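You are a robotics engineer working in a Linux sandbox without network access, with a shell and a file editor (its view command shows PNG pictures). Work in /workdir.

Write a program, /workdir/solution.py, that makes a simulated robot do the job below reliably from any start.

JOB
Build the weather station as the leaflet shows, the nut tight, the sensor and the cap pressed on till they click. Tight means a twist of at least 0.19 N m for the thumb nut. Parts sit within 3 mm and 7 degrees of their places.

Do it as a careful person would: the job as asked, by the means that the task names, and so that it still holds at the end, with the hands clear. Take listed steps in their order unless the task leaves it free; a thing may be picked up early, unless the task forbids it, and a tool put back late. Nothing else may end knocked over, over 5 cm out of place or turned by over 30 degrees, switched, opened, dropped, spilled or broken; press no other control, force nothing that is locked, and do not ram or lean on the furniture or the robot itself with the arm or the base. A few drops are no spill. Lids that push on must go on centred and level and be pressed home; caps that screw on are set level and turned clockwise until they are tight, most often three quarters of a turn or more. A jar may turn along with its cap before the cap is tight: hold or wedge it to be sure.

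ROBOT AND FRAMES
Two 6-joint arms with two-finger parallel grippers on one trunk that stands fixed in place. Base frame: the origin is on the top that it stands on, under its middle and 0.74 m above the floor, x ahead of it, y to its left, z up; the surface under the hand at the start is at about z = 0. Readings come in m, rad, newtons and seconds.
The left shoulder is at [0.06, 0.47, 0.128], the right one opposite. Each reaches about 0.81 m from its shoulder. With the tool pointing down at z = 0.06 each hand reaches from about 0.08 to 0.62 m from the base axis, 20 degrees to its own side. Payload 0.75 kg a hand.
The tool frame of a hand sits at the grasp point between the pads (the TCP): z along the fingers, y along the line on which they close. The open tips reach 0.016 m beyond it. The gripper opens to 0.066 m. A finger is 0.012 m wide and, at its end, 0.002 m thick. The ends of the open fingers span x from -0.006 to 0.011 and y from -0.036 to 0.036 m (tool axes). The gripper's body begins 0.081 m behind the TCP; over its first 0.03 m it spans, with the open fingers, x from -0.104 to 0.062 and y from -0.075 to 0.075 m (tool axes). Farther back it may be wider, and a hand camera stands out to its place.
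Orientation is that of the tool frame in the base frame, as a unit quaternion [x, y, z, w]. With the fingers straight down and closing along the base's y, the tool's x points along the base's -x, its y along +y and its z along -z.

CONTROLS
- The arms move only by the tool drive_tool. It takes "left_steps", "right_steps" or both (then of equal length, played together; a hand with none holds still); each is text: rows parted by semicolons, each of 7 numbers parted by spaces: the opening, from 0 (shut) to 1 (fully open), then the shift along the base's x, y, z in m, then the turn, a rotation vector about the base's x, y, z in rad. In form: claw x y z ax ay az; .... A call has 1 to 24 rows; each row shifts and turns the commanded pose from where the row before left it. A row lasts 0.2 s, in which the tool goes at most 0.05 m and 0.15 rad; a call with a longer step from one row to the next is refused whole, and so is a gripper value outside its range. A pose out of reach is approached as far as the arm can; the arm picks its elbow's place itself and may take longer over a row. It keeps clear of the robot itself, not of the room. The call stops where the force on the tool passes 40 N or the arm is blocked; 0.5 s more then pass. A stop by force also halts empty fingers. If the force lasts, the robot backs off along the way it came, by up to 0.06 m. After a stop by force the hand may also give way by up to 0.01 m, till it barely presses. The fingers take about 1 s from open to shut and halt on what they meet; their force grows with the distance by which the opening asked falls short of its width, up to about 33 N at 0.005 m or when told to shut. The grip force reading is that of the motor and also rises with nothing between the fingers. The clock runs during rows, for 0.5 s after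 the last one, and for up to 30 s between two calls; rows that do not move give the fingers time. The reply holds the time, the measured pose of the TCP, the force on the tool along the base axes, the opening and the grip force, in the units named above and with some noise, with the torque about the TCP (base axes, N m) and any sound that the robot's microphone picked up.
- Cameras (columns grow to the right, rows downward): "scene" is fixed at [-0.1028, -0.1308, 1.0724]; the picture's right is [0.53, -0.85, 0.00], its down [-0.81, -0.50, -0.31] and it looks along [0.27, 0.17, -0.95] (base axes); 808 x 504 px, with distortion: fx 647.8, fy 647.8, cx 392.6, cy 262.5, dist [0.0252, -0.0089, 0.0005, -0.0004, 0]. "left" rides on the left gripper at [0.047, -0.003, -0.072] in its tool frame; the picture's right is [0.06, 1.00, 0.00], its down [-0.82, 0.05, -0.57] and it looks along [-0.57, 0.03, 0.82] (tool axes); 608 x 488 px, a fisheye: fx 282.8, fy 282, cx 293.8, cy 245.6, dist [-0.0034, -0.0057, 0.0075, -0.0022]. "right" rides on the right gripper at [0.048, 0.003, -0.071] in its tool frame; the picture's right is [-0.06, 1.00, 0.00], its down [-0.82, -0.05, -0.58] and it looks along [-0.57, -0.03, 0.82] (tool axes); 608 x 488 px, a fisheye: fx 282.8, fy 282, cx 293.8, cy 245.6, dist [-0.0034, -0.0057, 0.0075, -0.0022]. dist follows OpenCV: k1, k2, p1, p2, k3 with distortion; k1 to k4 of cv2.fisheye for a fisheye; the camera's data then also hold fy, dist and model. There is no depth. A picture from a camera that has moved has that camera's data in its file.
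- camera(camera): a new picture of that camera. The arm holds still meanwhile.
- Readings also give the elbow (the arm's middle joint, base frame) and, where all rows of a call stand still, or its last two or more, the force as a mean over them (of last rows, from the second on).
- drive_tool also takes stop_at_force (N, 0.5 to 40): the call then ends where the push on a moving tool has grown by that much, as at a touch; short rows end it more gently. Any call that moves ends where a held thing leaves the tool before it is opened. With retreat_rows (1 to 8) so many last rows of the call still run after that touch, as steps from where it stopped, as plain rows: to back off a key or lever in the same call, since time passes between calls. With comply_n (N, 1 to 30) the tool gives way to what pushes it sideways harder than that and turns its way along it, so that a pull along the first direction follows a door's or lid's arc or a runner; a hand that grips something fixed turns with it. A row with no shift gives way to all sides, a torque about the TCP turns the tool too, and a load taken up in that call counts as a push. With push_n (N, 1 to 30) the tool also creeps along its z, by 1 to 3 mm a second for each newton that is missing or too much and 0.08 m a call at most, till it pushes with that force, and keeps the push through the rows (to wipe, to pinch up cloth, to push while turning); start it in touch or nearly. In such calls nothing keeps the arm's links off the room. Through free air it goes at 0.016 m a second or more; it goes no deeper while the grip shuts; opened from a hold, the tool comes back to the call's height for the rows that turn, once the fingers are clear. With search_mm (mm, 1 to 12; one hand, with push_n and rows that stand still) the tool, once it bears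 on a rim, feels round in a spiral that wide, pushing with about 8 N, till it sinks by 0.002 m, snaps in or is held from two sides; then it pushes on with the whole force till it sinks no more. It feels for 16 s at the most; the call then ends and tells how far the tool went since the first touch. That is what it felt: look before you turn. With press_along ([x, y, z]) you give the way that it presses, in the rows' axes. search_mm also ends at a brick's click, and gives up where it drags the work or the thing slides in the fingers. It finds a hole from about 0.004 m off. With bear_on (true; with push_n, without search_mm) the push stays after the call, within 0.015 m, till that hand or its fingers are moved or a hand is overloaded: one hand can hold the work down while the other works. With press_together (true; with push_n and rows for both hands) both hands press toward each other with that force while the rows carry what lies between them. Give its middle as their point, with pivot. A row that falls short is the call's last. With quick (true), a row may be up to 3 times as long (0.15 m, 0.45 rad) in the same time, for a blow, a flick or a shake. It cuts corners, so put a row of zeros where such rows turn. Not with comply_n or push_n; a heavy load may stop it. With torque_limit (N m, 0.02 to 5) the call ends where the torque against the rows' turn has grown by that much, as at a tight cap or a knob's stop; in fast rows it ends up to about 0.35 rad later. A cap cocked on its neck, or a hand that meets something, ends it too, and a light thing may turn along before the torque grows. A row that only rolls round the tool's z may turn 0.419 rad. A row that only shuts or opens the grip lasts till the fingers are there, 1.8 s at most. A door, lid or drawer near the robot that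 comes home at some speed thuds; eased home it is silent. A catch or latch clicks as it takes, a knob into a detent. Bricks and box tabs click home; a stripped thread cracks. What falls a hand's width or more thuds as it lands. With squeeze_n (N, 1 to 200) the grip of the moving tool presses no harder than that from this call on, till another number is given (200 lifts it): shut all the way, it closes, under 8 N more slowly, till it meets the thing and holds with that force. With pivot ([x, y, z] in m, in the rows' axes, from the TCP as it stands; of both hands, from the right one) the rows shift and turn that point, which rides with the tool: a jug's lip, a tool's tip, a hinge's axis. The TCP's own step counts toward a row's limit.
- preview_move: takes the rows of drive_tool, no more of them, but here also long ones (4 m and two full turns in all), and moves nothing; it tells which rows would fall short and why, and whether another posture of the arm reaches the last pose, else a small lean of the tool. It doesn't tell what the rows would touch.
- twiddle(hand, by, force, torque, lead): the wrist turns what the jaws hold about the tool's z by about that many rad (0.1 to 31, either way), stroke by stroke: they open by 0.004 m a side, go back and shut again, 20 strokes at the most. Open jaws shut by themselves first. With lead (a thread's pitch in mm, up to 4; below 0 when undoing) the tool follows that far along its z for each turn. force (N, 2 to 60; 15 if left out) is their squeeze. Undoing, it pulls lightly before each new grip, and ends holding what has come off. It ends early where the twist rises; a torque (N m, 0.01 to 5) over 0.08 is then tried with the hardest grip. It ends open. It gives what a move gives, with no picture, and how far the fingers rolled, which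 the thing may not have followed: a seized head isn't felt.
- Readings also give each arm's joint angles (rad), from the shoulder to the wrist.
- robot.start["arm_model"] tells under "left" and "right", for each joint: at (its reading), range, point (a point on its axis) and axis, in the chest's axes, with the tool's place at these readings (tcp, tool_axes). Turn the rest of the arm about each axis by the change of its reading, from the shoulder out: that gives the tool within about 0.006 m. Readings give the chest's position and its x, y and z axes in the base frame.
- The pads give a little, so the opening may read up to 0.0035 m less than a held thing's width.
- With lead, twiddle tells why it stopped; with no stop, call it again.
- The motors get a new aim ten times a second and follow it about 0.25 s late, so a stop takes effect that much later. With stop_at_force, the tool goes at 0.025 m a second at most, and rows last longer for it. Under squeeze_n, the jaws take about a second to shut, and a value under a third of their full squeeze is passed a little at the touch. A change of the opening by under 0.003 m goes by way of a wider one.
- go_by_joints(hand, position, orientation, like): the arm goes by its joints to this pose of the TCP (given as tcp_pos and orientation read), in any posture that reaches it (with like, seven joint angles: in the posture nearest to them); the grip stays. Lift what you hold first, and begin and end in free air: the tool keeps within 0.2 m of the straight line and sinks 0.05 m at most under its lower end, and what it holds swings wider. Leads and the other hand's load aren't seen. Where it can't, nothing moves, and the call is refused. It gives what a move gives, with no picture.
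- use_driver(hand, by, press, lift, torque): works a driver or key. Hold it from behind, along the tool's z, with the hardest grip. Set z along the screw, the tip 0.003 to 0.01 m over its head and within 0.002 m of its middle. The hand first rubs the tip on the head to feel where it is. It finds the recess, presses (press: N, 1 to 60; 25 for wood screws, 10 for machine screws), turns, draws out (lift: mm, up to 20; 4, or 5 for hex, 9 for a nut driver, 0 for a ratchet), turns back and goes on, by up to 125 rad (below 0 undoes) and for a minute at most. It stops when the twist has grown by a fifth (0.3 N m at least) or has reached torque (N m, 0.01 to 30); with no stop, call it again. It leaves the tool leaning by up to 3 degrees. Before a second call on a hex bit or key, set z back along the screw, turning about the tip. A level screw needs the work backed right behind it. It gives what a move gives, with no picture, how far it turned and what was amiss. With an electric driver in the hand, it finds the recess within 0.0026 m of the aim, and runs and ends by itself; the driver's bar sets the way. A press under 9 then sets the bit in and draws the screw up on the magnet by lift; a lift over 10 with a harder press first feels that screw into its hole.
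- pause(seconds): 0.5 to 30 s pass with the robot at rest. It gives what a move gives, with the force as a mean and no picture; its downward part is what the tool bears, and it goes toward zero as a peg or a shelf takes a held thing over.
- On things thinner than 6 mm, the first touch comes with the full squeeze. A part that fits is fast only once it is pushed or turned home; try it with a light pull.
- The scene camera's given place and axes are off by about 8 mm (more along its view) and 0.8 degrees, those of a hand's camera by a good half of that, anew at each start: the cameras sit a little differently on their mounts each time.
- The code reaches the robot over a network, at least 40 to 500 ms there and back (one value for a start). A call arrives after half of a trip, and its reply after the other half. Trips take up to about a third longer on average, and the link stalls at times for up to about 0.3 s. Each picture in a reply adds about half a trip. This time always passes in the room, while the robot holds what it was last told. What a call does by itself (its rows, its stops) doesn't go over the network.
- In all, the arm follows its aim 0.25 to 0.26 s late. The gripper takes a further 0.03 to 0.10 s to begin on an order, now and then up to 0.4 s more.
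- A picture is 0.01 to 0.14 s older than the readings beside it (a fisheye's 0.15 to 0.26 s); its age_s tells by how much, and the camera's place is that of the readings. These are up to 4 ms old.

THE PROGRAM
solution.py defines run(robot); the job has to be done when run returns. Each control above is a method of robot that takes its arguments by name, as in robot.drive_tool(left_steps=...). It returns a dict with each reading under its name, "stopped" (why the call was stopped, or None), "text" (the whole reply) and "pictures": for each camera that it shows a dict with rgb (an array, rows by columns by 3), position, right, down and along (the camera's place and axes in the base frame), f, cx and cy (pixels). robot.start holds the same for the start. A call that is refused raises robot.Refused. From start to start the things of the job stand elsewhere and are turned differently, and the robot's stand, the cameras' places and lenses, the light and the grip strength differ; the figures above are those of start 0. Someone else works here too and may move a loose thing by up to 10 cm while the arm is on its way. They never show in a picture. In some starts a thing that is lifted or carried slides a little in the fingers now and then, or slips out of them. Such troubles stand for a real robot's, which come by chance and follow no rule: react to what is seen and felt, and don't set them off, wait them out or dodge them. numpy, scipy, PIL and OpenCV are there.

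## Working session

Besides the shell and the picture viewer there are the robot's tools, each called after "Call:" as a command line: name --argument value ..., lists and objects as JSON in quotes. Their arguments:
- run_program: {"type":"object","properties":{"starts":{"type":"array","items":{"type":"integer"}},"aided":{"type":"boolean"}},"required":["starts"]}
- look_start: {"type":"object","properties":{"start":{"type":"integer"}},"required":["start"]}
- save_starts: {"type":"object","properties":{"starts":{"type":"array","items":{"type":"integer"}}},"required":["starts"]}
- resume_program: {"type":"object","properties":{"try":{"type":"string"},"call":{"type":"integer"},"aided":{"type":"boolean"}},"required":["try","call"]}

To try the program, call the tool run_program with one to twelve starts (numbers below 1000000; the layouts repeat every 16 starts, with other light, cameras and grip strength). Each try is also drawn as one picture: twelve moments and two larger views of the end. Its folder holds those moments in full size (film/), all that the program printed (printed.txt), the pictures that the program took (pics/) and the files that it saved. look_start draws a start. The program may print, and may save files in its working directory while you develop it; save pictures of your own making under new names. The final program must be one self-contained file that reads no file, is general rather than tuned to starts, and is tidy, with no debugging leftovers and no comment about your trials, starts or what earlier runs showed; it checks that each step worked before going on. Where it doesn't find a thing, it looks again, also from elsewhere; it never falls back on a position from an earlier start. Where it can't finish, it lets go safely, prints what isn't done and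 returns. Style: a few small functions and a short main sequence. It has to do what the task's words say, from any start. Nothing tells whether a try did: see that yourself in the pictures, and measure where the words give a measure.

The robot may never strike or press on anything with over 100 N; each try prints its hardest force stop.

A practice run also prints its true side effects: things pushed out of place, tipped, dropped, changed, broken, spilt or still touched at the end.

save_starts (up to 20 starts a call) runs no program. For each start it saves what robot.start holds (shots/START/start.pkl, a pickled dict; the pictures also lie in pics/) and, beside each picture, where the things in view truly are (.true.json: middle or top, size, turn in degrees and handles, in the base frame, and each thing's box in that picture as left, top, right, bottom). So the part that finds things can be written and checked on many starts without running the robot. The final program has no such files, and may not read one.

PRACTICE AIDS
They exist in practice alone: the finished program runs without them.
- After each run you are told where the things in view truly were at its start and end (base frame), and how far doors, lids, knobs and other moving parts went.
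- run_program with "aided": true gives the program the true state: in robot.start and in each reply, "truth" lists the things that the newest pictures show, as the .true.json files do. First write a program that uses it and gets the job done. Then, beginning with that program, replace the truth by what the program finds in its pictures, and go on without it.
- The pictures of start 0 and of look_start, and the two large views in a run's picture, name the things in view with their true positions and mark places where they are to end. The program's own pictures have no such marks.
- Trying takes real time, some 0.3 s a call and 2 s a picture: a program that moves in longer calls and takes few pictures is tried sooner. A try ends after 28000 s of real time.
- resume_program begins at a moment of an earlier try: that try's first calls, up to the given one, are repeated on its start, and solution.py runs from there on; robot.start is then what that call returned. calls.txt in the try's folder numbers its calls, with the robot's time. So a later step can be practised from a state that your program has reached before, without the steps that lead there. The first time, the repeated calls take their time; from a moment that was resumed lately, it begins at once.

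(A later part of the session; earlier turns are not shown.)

```bash
cd /workdir && ls && wc -l src/* && cat build.sh && cat src/10_geometry.py src/20_views.py
```

```text
__pycache__
a1.py
a2.py
a3.py
a4.py
a5.py
a6.py
a7.py
a8.py
build.sh
dims.py
ed.py
fitk.py
fs.py
load.txt
mock.py
o1
o2
off.py
pics
runs
sfm.py
shots
smoke.py
solution.py
src
start0
t1.py
t2.py
t3.py
t4.py
t5.py
tools.py
v
  152 src/10_geometry.py
  166 src/20_views.py
  130 src/30_shapes.py
  102 src/40_fit.py
  148 src/42_find.py
   76 src/45_space.py
  193 src/50_arm.py
   90 src/55_look.py
  128 src/60_grasp.py
   76 src/70_build.py
   62 src/dev.py
   46 src/e1.py
   36 src/e2.py
   15 src/e3.py
   22 src/e4.py
   39 src/e5.py
   14 src/e6.py
    9 src/e7.py
   23 src/kin.py
   35 src/x_base.py
 1562 total
#!/bin/bash
cd /workdir
if [ "$1" = final ]; then cat src/[0-9][0-9]_*.py | grep -v '#dev$' > solution.py
else cat src/[0-9][0-9]_*.py src/dev.py src/$1.py > solution.py; fi
python -m pyflakes solution.py 2>/dev/null | grep -i undefined; python -m py_compile solution.py; wc -l solution.py
"""Builds the weather station of the leaflet with two soft arms and their hand cameras.

The arms first calibrate themselves from their own pictures. Every part is then found by fitting
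its outline to pictures, and is picked, measured in the hand, steered to its place and checked.
Poses are 4 x 4 matrices in the base frame. Lengths are in m, those of the shapes in mm.
"""
import collections
import functools
import itertools

import cv2
import numpy as np
from scipy.spatial import ConvexHull
from scipy.spatial.distance import cdist
from scipy.spatial.transform import Rotation

MM = 0.001
DEG = np.pi / 180
X, Y, Z = np.eye(3)


class Trouble(Exception):
    """A step did not work as planned."""


# ---------------------------------------------------------------- poses

def pose(position=(0, 0, 0), axes=np.eye(3)):
    result = np.eye(4)
    result[:3, :3], result[:3, 3] = axes, position
    return result


def turn(vector):
    return cv2.Rodrigues(np.asarray(vector, float))[0]


def turned(vector):
    return pose(axes=turn(vector))


def inverse(frame):
    return pose(-frame[:3, :3].T @ frame[:3, 3], frame[:3, :3].T)


def apply(frame, points):
    return points @ frame[:3, :3].T + frame[:3, 3]


def shifted(frame, shift):
    return pose(frame[:3, 3] + shift, frame[:3, :3])


def stepped(frame, step):
    """The frame shifted by step[:3] and turned about its own origin by step[3:]."""
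    return pose(frame[:3, 3] + step[:3], turn(step[3:]) @ frame[:3, :3])


def step_between(start, end):
    rotation = Rotation.from_matrix(end[:3, :3] @ start[:3, :3].T)
    return np.concatenate([end[:3, 3] - start[:3, 3], rotation.as_rotvec()])


def length(vectors):
    return np.sqrt(np.sum(np.square(vectors), axis=-1))


def unit(vectors):
    return vectors / np.maximum(length(vectors), 1e-12)[..., None]


def heading(angle):
    return np.array([np.cos(angle), np.sin(angle), 0])


def bearing_of(vector):
    return np.arctan2(vector[1], vector[0])


def wrapped(angle, period=2 * np.pi):
    return (angle + period / 2) % period - period / 2


def angle_between(a, b):
    return np.arccos(np.clip(a @ b, -1, 1))


# ---------------------------------------------------------------- arm kinematics

SIDE = {"left": 1, "right": -1}
UPPER_ARM, FOREARM, HAND = np.array([0.05955, 0, 0.3]), 0.3, 0.19974
JOINT_RANGE = np.array([[-3.0, -1.7, 0.42, -2.9, 0.22, -2.95], [3.0, 1.15, 3.0, 2.9, 2.12, 2.95]])
CAMERA_MOUNT = {"left": pose([0.0474, -0.0029, -0.071], turn([-0.49064, -0.46182, 1.45901])),
                "right": pose([0.0474, 0.0029, -0.071], turn([-0.46856, -0.49797, 1.57385]))}


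def shoulder(hand):
    return np.array([0.06, 0.47 * SIDE[hand], 0.128])


def chain(hand, q):
    """The tool's pose as the motors read it, and a point and the axis of each joint."""
    upper = turn(q[0] * Z) @ turn(q[1] * Y)
    lower = upper @ turn((q[2] - np.pi / 2) * Y) @ turn(q[3] * X)
    tool = lower @ turn((q[4] + np.pi / 2) * Y) @ turn(q[5] * Z)
    root = shoulder(hand)
    elbow = root + upper @ UPPER_ARM
    wrist = elbow + lower[:, 0] * FOREARM
    return (pose(wrist + tool[:, 2] * HAND, tool), np.array([root, root, elbow, wrist, wrist, wrist]),
            np.array([Z, upper[:, 1], upper[:, 1], lower[:, 0], lower[:, 1], tool[:, 2]]))


def joints_for(hand, tool):
    """The joint angles at which the motors read this pose; out of reach, the elbow comes out straight."""
    wrist = tool[:3, 3] - tool[:3, 2] * HAND - shoulder(hand)
    upper, crook = length(UPPER_ARM), np.arctan2(UPPER_ARM[0], UPPER_ARM[2])
    bend = np.arccos(np.clip((wrist @ wrist - upper ** 2 - FOREARM ** 2) / (2 * upper * FOREARM), -1, 1))
    lean = np.arctan2(length(wrist[:2]), wrist[2]) - np.arctan2(FOREARM * np.sin(bend), upper + FOREARM * np.cos(bend))
    m = (turn(bearing_of(wrist) * Z) @ turn((lean + bend - np.pi / 2) * Y)).T @ tool[:3, :3]
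    return np.array([bearing_of(wrist), lean - crook, bend + crook, np.arctan2(m[1, 2], -m[2, 2]),
                     np.arccos(np.clip(m[0, 2], -1, 1)), np.arctan2(m[0, 1], -m[0, 0])])


def weight_torques(tool, points, axes):
    """The torques of the arm's own weight about its joints."""
    middles = [(points[1] + points[2]) / 2, (points[2] + points[3]) / 2, points[3] + tool[:3, :3] @ [-0.015, 0, 0.09]]
    levers = np.array(middles)[:, None] - points
    borne = np.arange(6) < np.array([[2], [3], [6]])
    return 7.8 * np.sum(borne * (axes[:, 1] * levers[..., 0] - axes[:, 0] * levers[..., 1]), axis=0)


class ArmModel:
    """Where a hand and its camera truly are: errors of the stand, joints, camera mount and flex."""
    SPREAD = np.array([8, 8, 8, 10, 10, 1, 15, 15, 15, 60, 40, 40, 5, 5, 5, 7, 7, 7, 0.01, 1, 2, 5, 5, 5]) * 1e-3

    def __init__(self, hand):
        self.hand, self.errors = hand, np.zeros(24)

    def tool(self, q):
        e = self.errors
        true_q = q + e[6:12] + e[18:] * weight_torques(*chain(self.hand, q))
        stand = pose(shoulder(self.hand))
        return stepped(stand, e[:6]) @ inverse(stand) @ chain(self.hand, true_q)[0]

    def mount(self):
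        return stepped(CAMERA_MOUNT[self.hand], self.errors[12:18])

    def joints(self, tool, rounds=3):
        q = nominal = joints_for(self.hand, tool)
        for _ in range(rounds):
            q = q + wrapped(nominal - joints_for(self.hand, self.tool(q)))
        return q


# ---------------------------------------------------------------- pictures

class View:
    """A hand camera's picture, with the joint angles and the finger gap at which it was taken."""

    def __init__(self, picture, model, q, gap):
        self.lens, self.model, self.q, self.gap = picture, model, q, gap
        self.rgb, self.focal = picture["rgb"], picture["f"]
        self.locate()

    def locate(self):
        self.tool = self.model.tool(self.q)
        self.camera = self.tool @ self.model.mount()
        self.hands = [fingers(self.tool, self.gap)]

    def stretch(self, angle):
        k, square = self.lens["dist"], angle * angle
        return 1 + square * (k[0] + square * (k[1] + square * (k[2] + square * k[3])))

    def pixels(self, points):
        x, y, z = np.moveaxis(apply(inverse(self.camera), points), -1, 0)
        radius = np.maximum(np.hypot(x, y), 1e-9)
        angle = np.minimum(np.arctan2(radius, z), 1.5)
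        scale = angle * self.stretch(angle) / radius
        return np.stack([self.lens["cx"] + self.focal * scale * x, self.lens["cy"] + self.lens["fy"] * scale * y], -1)

    def rays(self, pixels):
        """Unit rays in the camera's axes."""
        flat = (pixels - [self.lens["cx"], self.lens["cy"]]) / [self.focal, self.lens["fy"]]
        angle = length(flat)
        for _ in range(4):
            angle = length(flat) / self.stretch(angle)
        return np.column_stack([unit(flat) * np.sin(angle)[:, None], np.cos(angle)])

    def shows(self, pixels, rim=6):
        size = np.array(self.rgb.shape[1::-1])
        inside = np.all((pixels > rim) & (pixels < size - 1 - rim), axis=-1)
        return inside & (length(pixels - [self.lens["cx"], self.lens["cy"]]) < 1.07 * self.focal - rim)

    def open_area(self, bodies, rim):
        """The part of the picture that neither the lens's rim, the fingers nor these bodies cover."""
        area = cv2.circle(np.zeros(self.rgb.shape[:2], np.uint8), (round(self.lens["cx"]), round(self.lens["cy"])),
                          round(1.07 * self.focal), 1, -1)
        for body in self.hands + bodies:
            for solid in body.shape:
                pixels = self.pixels(apply(body.pose, solid.edges[:, 0]))
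                pixels = pixels[length(pixels - [self.lens["cx"], self.lens["cy"]]) < 1.4 * self.focal]
                if len(pixels):
                    cv2.fillConvexPoly(area, cv2.convexHull(pixels.round().astype(np.int32)), 0)
        return cv2.erode(area, np.ones((2 * rim + 1, 2 * rim + 1)))


def sample(image, pixels):
    return cv2.remap(image, pixels.astype(np.float32), None, cv2.INTER_LINEAR, borderMode=cv2.BORDER_CONSTANT)


# ---------------------------------------------------------------- calibration

def features(view):
    finder = cv2.SIFT_create(1200, contrastThreshold=0.02, enable_precise_upscale=True)
    points, marks = finder.detectAndCompute(cv2.cvtColor(view.rgb, cv2.COLOR_RGB2GRAY), view.open_area([], 22))
    return (view.rays(np.array([p.pt for p in points])), np.array([p.size for p in points]),
            np.sqrt(marks / marks.sum(axis=1, keepdims=True)))


def match_views(views):
    """For features seen twice: the numbers of both views, both rays, and how unsharp they are."""
    found = [features(view) for view in views]
    matches = []
    for i, j in itertools.combinations(range(len(views)), 2):
        likeness = found[i][2] @ found[j][2].T
        a, b = np.arange(len(likeness)), likeness.argmax(axis=1)
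        best, mutual = likeness[a, b], likeness.argmax(axis=0)[b] == a
        likeness[a, b] = 0
        keep = mutual & (1 - best < 0.6 * (1 - likeness.max(axis=1)))
        u, v, size = found[i][0][a[keep]], found[j][0][b[keep]], found[i][1][a[keep]] + found[j][1][b[keep]]
        if len(u) >= 15:
            agree = cv2.findEssentialMat(u[:, :2] / u[:, 2:], v[:, :2] / v[:, 2:], np.eye(3), cv2.RANSAC, 0.99, 0.006, 100)[1]
            if agree is not None and agree.sum() >= 12:
                matches += [(i, j, u[k], v[k], np.hypot(1, size[k] / 12)) for k in np.flatnonzero(agree)]
    return [np.array(column) for column in zip(*matches)]


def match_rays(views, matches):
    """For each match, in the base frame: the way between both cameras, both rays and the first camera's place."""
    i, j, u, v, _ = matches
    cameras = np.array([view.camera for view in views])
    a, b = np.einsum("nij,nj->ni", cameras[i, :3, :3], u), np.einsum("nij,nj->ni", cameras[j, :3, :3], v)
    return cameras[j, :3, 3] - cameras[i, :3, 3], a, b, cameras[i, :3, 3]


def match_misses(views, matches):
    """The angles by which matched rays miss each other, and their slopes for a step of either camera."""
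    (base, a, b, _), blur = match_rays(views, matches), matches[4]
    across_a, across_b, normal = np.cross(base, a), np.cross(b, base), np.cross(a, b)
    scale = np.sqrt(length(across_a) ** 2 + length(across_b) ** 2 + 1e-6)[:, None]
    miss = np.sum(base * normal, axis=1, keepdims=True) / scale
    by_shift = normal - miss * (np.cross(a, across_a) - np.cross(b, across_b)) / scale
    weight = 1 / (scale * blur[:, None])
    return (miss[:, 0] / blur, np.hstack([-by_shift, np.cross(a, across_b)]) * weight,
            np.hstack([by_shift, np.cross(b, across_a)]) * weight)


def camera_slopes(view, models):
    """How the view's camera moves with each error of the arm models."""
    slopes = np.zeros((6, len(models), 24))
    for k in range(24):
        view.model.errors[k] += 1e-5
        moved = view.model.tool(view.q) @ view.model.mount()
        view.model.errors[k] -= 1e-5
        slopes[:, models.index(view.model), k] = step_between(view.camera, moved) / 1e-5
    return slopes.reshape(6, -1)


def calibrate(models, views, matches):
    """Sets the arm models so that the rays of matched features meet."""
    stiffness = np.tile(ArmModel.SPREAD, len(models)) ** -2
    for scale in np.r_[np.geomspace(0.05, 0.002, 12), [0.002] * 4]:
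        miss, by_first, by_second = match_misses(views, matches)
        slopes = np.zeros((len(miss), len(stiffness)))
        for k, view in enumerate(views):
            own = camera_slopes(view, models)
            slopes[matches[0] == k] += by_first[matches[0] == k] @ own
            slopes[matches[1] == k] += by_second[matches[1] == k] @ own
        weighted = slopes.T * (0.1 / scale ** 2 / (1 + (miss / scale) ** 2) ** 2)
        errors = np.concatenate([model.errors for model in models])
        errors -= np.linalg.solve(weighted @ slopes + np.diag(stiffness), weighted @ miss + stiffness * errors)
        for model, part in zip(models, errors.reshape(-1, 24)):
            model.errors = part
        for view in views:
            view.locate()
    return np.median(abs(miss))


def landmarks(views, matches):
    """The points at which matched rays meet."""
    base, a, b, eyes = match_rays(views, matches)
    normal = np.cross(a, b)
    depth = np.sum(np.cross(base, b) * unit(normal), axis=1) / np.maximum(length(normal), 0.01)
    sure = (length(normal) > 0.12) & (abs(np.sum(base * unit(normal), axis=1)) < MM) & (depth > 0) & (depth < 0.7)
    return (eyes + a * depth[:, None])[sure]


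def plane_through(points, widths, slopes):
    """The plane z = slopes . (x, y, 1) that most points lie on, narrowed down from a first guess."""
    terms = np.column_stack([points[:, :2], np.ones(len(points))])
    crowd = np.sum(cdist(points, points[::len(points) // 500 + 1]) < 0.02, axis=1) + 1
    for width in widths:
        miss = points[:, 2] - terms @ slopes
        weighted = terms.T / (1 + (miss / width) ** 2) ** 2 / np.sqrt(crowd)
        slopes = slopes + np.linalg.solve(weighted @ terms + 0.01 * np.eye(3), weighted @ miss)
    return slopes, abs(points[:, 2] - terms @ slopes) < 2 * widths[-1]


def level(models, views, points):
    """Sets both stands so that the table, the lowest layer of points near z = 0, lies at z = 0."""
    points = points[abs(points[:, 2] + 2 * MM) < 9 * MM]
    slopes, _ = plane_through(points, np.geomspace(3, 0.6, 12) * MM, np.quantile(points[:, 2], 0.25) * Z)
    table = pose(slopes[2] * Z, turn([slopes[1], -slopes[0], 0]))
    for model in models:
        stand = pose(shoulder(model.hand))
        model.errors[:6] = step_between(stand, inverse(table) @ stepped(stand, model.errors[:6]))
    for view in views:
        view.locate()
```

```bash
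cd /workdir && cat src/30_shapes.py src/40_fit.py
```

```text
# ---------------------------------------------------------------- shapes

class Solid:
    """A convex piece of one colour, with points along its edges. Only traced pieces are fitted."""

    def __init__(self, colour, corners, traced=True):
        self.colour, self.traced, self.corners = colour, traced, np.array(corners, float) * MM
        self.middle = self.corners.mean(axis=0)
        self.radius = length(self.corners - self.middle).max()
        hull = ConvexHull(self.corners)
        self.planes, self.bulky = np.unique(hull.equations.round(7), axis=0), hull.volume > 0.1 * MM * hull.area
        rows = []
        for face, k in itertools.product(range(len(hull.simplices)), range(3)):
            other = hull.neighbors[face, k]
            normals = hull.equations[[face, other], :3]
            if face < other and normals[0] @ normals[1] < 0.99999:
                a, b = self.corners[np.delete(hull.simplices[face], k)]
                count = max(1, round(length(b - a) / max(1.2 * MM, self.radius / 25)))
                rows += [(a + (b - a) * (i + 0.5) / count, (b - a) / count, *normals) for i in range(count)]
        self.edges = np.array(rows)

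    def distance(self, points):
        return np.max(points @ self.planes[:, :3].T + self.planes[:, 3], axis=1)

    def outline(self, eye):
        """Points of the outline seen from eye, their outward normals and the edge each stands for."""
        facing = np.einsum("nij,nj->ni", self.edges[:, 2:], eye - self.edges[:, 0])
        points, along, first, second = np.moveaxis(self.edges[facing.prod(axis=1) < 0], 1, 0)
        outward = unit(np.cross(along, points - eye))
        return points, outward * np.sign(np.sum(outward * (points - self.middle), axis=1))[:, None], along

    def entered(self, eye, points):
        """The share of the way from eye to each point at which the ray enters, or infinity."""
        ways, share = points - eye, np.full(len(points), np.inf)
        near = length(np.cross(unit(ways), self.middle - eye)) < self.radius
        if near.any():
            rate = ways[near] @ self.planes[:, :3].T
            cut = -(self.planes[:, :3] @ eye + self.planes[:, 3]) / (rate + 1e-15)
            enter, leave = np.where(rate < 0, cut, 0).max(axis=1), np.where(rate >= 0, cut, np.inf).min(axis=1)
            share[near] = np.where(enter < leave, enter, np.inf)
        return share


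class Body:
    """A thing of a known shape at a pose, and how well it matched the pictures when it was last fitted."""

    def __init__(self, kind, frame, shape=None):
        self.kind, self.pose, self.shape = kind, frame, shape or SHAPES[kind]
        self.radius = max(length(solid.corners).max() for solid in self.shape)
        self.match, self.seen = 0.0, 0

    def corners(self):
        return apply(self.pose, np.vstack([solid.corners for solid in self.shape]))

    def middle(self):
        return apply(self.pose, self.shape[0].middle)

    def balls(self):
        return np.array([[*solid.middle, solid.radius] for solid in self.shape])

    def take_on(self, part, seat):
        """Makes the part, at this pose in the body's own axes, a piece of the body."""
        added = [Solid(solid.colour, apply(seat, solid.corners) / MM, solid.traced) for solid in part.shape]
        self.__init__(self.kind, self.pose, self.shape + added)


def lathe(*rings, sides=48):
    """Corners of a round piece from (radius, height) pairs."""
    return np.array([r * heading(a) + z * Z for r, z in rings for a in np.arange(sides) * 2 * np.pi / sides])


def box(xs, ys, zs, bevel=0.0):
    corners = np.array(list(itertools.product(xs, ys, zs)), float)
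    inward = np.sign(corners.mean(axis=0) - corners) * bevel
    return np.vstack([corners + inward * (1 - axis) for axis in (X, Y, Z)]) if bevel else corners


def spun(corners, vector):
    return corners @ turn(vector).T


def disc(colour, radius, height):
    return Solid(colour, lathe((radius, height), (radius, height + 0.02), sides=20))


@functools.cache
def finger_shapes(half):
    finger = np.vstack([box((-1.7, 8.5), (0, 2), (15.3,)), box((-26, 23), (6, 28), (-46, -60))]) + [0, half, 0]
    root = box((-26, 23), (half + 6, 78), (-46, -97))
    return [Solid("black", corners * [1, side, 1], False) for corners in (finger, root) for side in (1, -1)]


def fingers(tool, gap):
    return Body("fingers", tool, finger_shapes(round(gap / MM) / 2))


BOWL = spun(lathe(*[(16.2 * np.cos(a), -16.2 * np.sin(a)) for a in np.linspace(0, 1.45, 7)], sides=28), -90 * DEG * X)
BLOCKS = [(-94, 42), (-16, 42), (62, 42)]
LEAFLET_LEAN = 27 * DEG
SHAPES = {
    "foot": [Solid("grey", lathe((48, 2.7), (48, 11), (47, 12), sides=60)), Solid("white", lathe((28, 12), (28, 17.6))),
             Solid("black", box((-7.7, 7.7), (-23.65, -14.15), (17.6, 25))),
             Solid("metal", lathe((6.4, 17.6), (6.4, 47.5), sides=16)), Solid("metal", lathe((3.9, 47.5), (3.9, 135), sides=16)),
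             Solid("metal", lathe((2.9, 135), (2.9, 169), (1, 172), sides=16))],
    "sensor": [Solid("green", box((-7, 7), (-4.4, 4.4), (5.5, 20), 1)), Solid("yellow", box((-4.4, 4.4), (-1.45, 1.45), (0, 5.5)))],
    "louvre": [Solid("white", lathe((28, 0), (28, 8.5), (7, 13))), Solid("white", lathe((6.5, 8), (6.5, 16), sides=16), False),
               disc("hole", 4.2, 16)],
    "roof": [Solid("blue", lathe((28, 0), (28, 8.4), (18.8, 16))), disc("hole", 4.2, 16)],
    "nut": [Solid("yellow", lathe((12.7, 4.5), (12.7, 14), sides=32)), Solid("yellow", lathe((8, 0), (8, 4.5), sides=16), False),
            disc("hole", 4.35, 14)],
    "bearing": [Solid("metal", lathe((10.8, 0), (10.8, 7), sides=32)), disc("red", 8.85, 7), disc("metal", 5.5, 7.02)],
    "hub": [Solid("orange", lathe((26, 0), (26, 21))), disc("hole", 3.15, 21),
            *[Solid("hole", spun(box((13.4, 20.6), (-3.6, 3.6), (21, 21.02)), k * 120 * DEG * Z)) for k in range(3)]],
    "cap": [Solid("red", lathe((6.7, 0), (6.7, 21), (1.7, 24), sides=24))],
    "cup": [Solid("black", BOWL + [43.2, 2.2, 0]), Solid("black", box((-6, 6), (-6, 6), (-6.8, 6.7), 0.6)),
            Solid("black", box((-3.3, 3.3), (-3.3, 3.3), (-21.4, 0), 0.5)), Solid("black", box((0, 29), (-2.5, 2.5), (-2.1, 2.1)))],
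    "board": [Solid("wood", box((-120, 120), (-75, 75), (0, 11))), Solid("wood", box((-102, -86), (-43, -33), (11, 19)), False),
              *[Solid("wood", box((x - 9, x + 9), (y - 9, y + 9), (11, 27)), False) for x, y in BLOCKS],
              *[Solid("hole", box((x - 3.7, x + 3.7), (y - 3.7, y + 3.7), (27, 27.02))) for x, y in BLOCKS]],
    "leaflet": [Solid("white", spun(box((-210, 210), (0, 3), (0, 297)), -LEAFLET_LEAN * X)),
                Solid("table", np.vstack([box((-205, 205), (15, 193), (0,)), box((-205, 205), (140, 193), (250,))]), False)],
    "post": [Solid("black", lathe((56, 0), (56, 25), sides=16), False),
             *[Solid("black", lathe((25, z), (25, z + 200), sides=12), False) for z in (0, 200, 400)]],
    "stand": [Solid("black", lathe((110, 0), (110, 12), sides=16), False), Solid("black", box((-200, 0), (-60, 60), (0, 45)), False),
              Solid("black", lathe((72, 0), (72, 70), (55, 150), sides=12), False)],
    "unseen": [Solid("table", box((80, 380), (-60, 180), (0, 172)), False), Solid("table", box((-150, 600), (-550, 550), (0, 35)), False),
               Solid("table", np.vstack([box((330, 700), (-330, 420), (0,)), box((465, 700), (-330, 420), (265,))]), False)],
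}


# ---------------------------------------------------------------- fitting outlines

BRIGHT = np.ones(3) / 3
SHADES = {"white": [BRIGHT], "metal": [BRIGHT, -BRIGHT], "black": [-BRIGHT], "grey": [-BRIGHT], "hole": [-BRIGHT],
          "green": [(-1.1, 1, -0.3)], "red": [(1, -1.3, 0)], "orange": [(1, -0.3, -0.9)], "blue": [(-1.2, 0, 1)],
          "yellow": [(0.5, 0.5, -1.1), BRIGHT / 2], "wood": [(0.9, 0.3, -1)]}


def hidden(view, points, bodies, own=None):
    """Which points lie behind another piece, or before one of their own piece's colour."""
    result = np.zeros(len(points), bool)
    for body in bodies:
        into = inverse(body.pose)
        eye, local = apply(into, view.camera[:3, 3]), apply(into, points)
        for solid in body.shape:
            if solid is not own:
                result |= solid.entered(eye, local) < (1e9 if own and solid.colour == own.colour else 1)
    return result


def visible_outline(view, body, bodies):
    """For each traced piece: its visible outline points, their normals, edges and the size of a pixel there."""
    eye = view.camera[:3, 3]
    for solid in body.shape:
        if solid.traced:
            points, outward, along = solid.outline(apply(inverse(body.pose), eye))
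            points, outward, along = apply(body.pose, points), outward @ body.pose[:3, :3].T, along @ body.pose[:3, :3].T
            pixel = length(points - eye) / view.focal
            probe = points + (1.5 * outward + 5 * unit(eye - points)) * pixel[:, None]
            keep = view.shows(view.pixels(points)) & ~hidden(view, probe, bodies + view.hands, solid)
            if keep.any():
                yield solid, points[keep], outward[keep], along[keep], pixel[keep]


def find_edges(view, colour, points, outward, along, pixel, reach):
    """How many pixels outward of each point the piece's colour ends, and how sharply."""
    steps = np.arange(-reach - 1, reach + 1.1, 0.5)
    line = points[:, None] + outward[:, None] * (pixel[:, None] * steps)[..., None]
    colours = np.mean([sample(view.rgb, view.pixels(line + along[:, None] * s)) for s in (-0.3, 0.3)], axis=0)
    colours = cv2.GaussianBlur(colours, (5, 1), 1.1)
    drop, steps = np.max((colours[:, :-2] - colours[:, 2:]) @ np.transpose(SHADES[colour]), axis=2), steps[1:-1]
    peaks = (drop[:, 1:-1] >= drop[:, :-2]) & (drop[:, 1:-1] >= drop[:, 2:])
    worth = peaks * np.sqrt(np.maximum(drop[:, 1:-1], 0)) * np.exp(-0.7 * (steps[1:-1] / reach) ** 2)
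    rows, best = np.arange(len(points)), worth.argmax(axis=1) + 1
    before, peak, after = (drop[rows, best + k] for k in (-1, 0, 1))
    fine = np.clip(0.25 * (before - after) / np.minimum(before - 2 * peak + after, -1e-6), -0.25, 0.25)
    return steps[best] + fine, peak * (worth.max(axis=1) > 0)


def outline_misses(view, body, bodies, reach):
    """Per outline point: its miss in pixels, the edge's clearness, its length and its slopes for a step of the body."""
    rows = [np.zeros((0, 9))]
    for solid, points, outward, along, pixel in visible_outline(view, body, bodies):
        span = np.clip(round(reach / pixel.mean()), 2, 25)
        miss, sharpness = find_edges(view, solid.colour, points, outward, along, pixel, span)
        slopes = np.hstack([outward, np.cross(points - body.pose[:3, 3], outward)]) / pixel[:, None]
        size = length(np.cross(along, unit(points - view.camera[:3, 3]))) / pixel
        rows.append(np.column_stack([miss, np.clip((sharpness - 2) / 6, 0, 1), np.minimum(size, 6), slopes]))
    rows = np.vstack(rows)
    return rows[:, 0], rows[:, 1], rows[:, 2], rows[:, 3:]


def fit(views, spreads, others=(), reach=4 * MM, play=0.5 * MM):
    """Moves bodies till their outlines lie on the pictures' edges, and notes how much of each does.

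    spreads gives for each body how far off its pose may be, along and about the base's axes.
    Each camera but the last may give way by about play.
    """
    bodies = list(spreads)
    priors, cameras = [body.pose for body in bodies], [view.camera for view in views]
    plays = [[play if view is not views[-1] else 1e-6] * 3 for view in views]
    stiffness = np.concatenate([*spreads.values(), *plays]) ** -2.0
    for span in np.r_[np.geomspace(reach, 0.8 * MM, 5), 0.6 * MM, 0.6 * MM]:
        strayed = [step_between(prior, body.pose) for prior, body in zip(priors, bodies)]
        strayed += [view.camera[:3, 3] - camera[:3, 3] for camera, view in zip(cameras, views)]
        system, pull = np.diag(stiffness), -stiffness * np.concatenate(strayed)
        for b, body in enumerate(bodies):
            good = body.seen = 0
            for v, view in enumerate(views):
                miss, clear, size, slopes = outline_misses(view, body, bodies + list(others), span)
                scale = max(0.8, 0.5 * span * view.focal / length(body.pose[:3, 3] - view.camera[:3, 3]))
                slopes = np.hstack([slopes, -slopes[:, :3]])
                weighted = slopes.T * (0.3 * clear * size / (1 + (miss / scale) ** 2) ** 2 / scale)
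                index = np.r_[6 * b + np.arange(6), 6 * len(bodies) + 3 * v + np.arange(3)]
                system[np.ix_(index, index)] += weighted @ slopes
                pull[index] += weighted @ miss
                good, body.seen = good + np.sum(size * clear * (abs(miss) < 1.2)), body.seen + size.sum()
            body.match = good / max(body.seen, 15)
        change = np.linalg.solve(system, pull)
        for body, step in zip(bodies, change[:6 * len(bodies)].reshape(-1, 6)):
            body.pose = stepped(body.pose, step)
        for view, step in zip(views, change[6 * len(bodies):].reshape(-1, 3)):
            view.camera = shifted(view.camera, step)
    for view, camera in zip(views, cameras):
        view.camera = camera


def spread(across, up, lean, spin):
    """How far off a pose may be, in mm and degrees."""
    return np.array([across * MM, across * MM, up * MM, lean * DEG, lean * DEG, spin * DEG])
```

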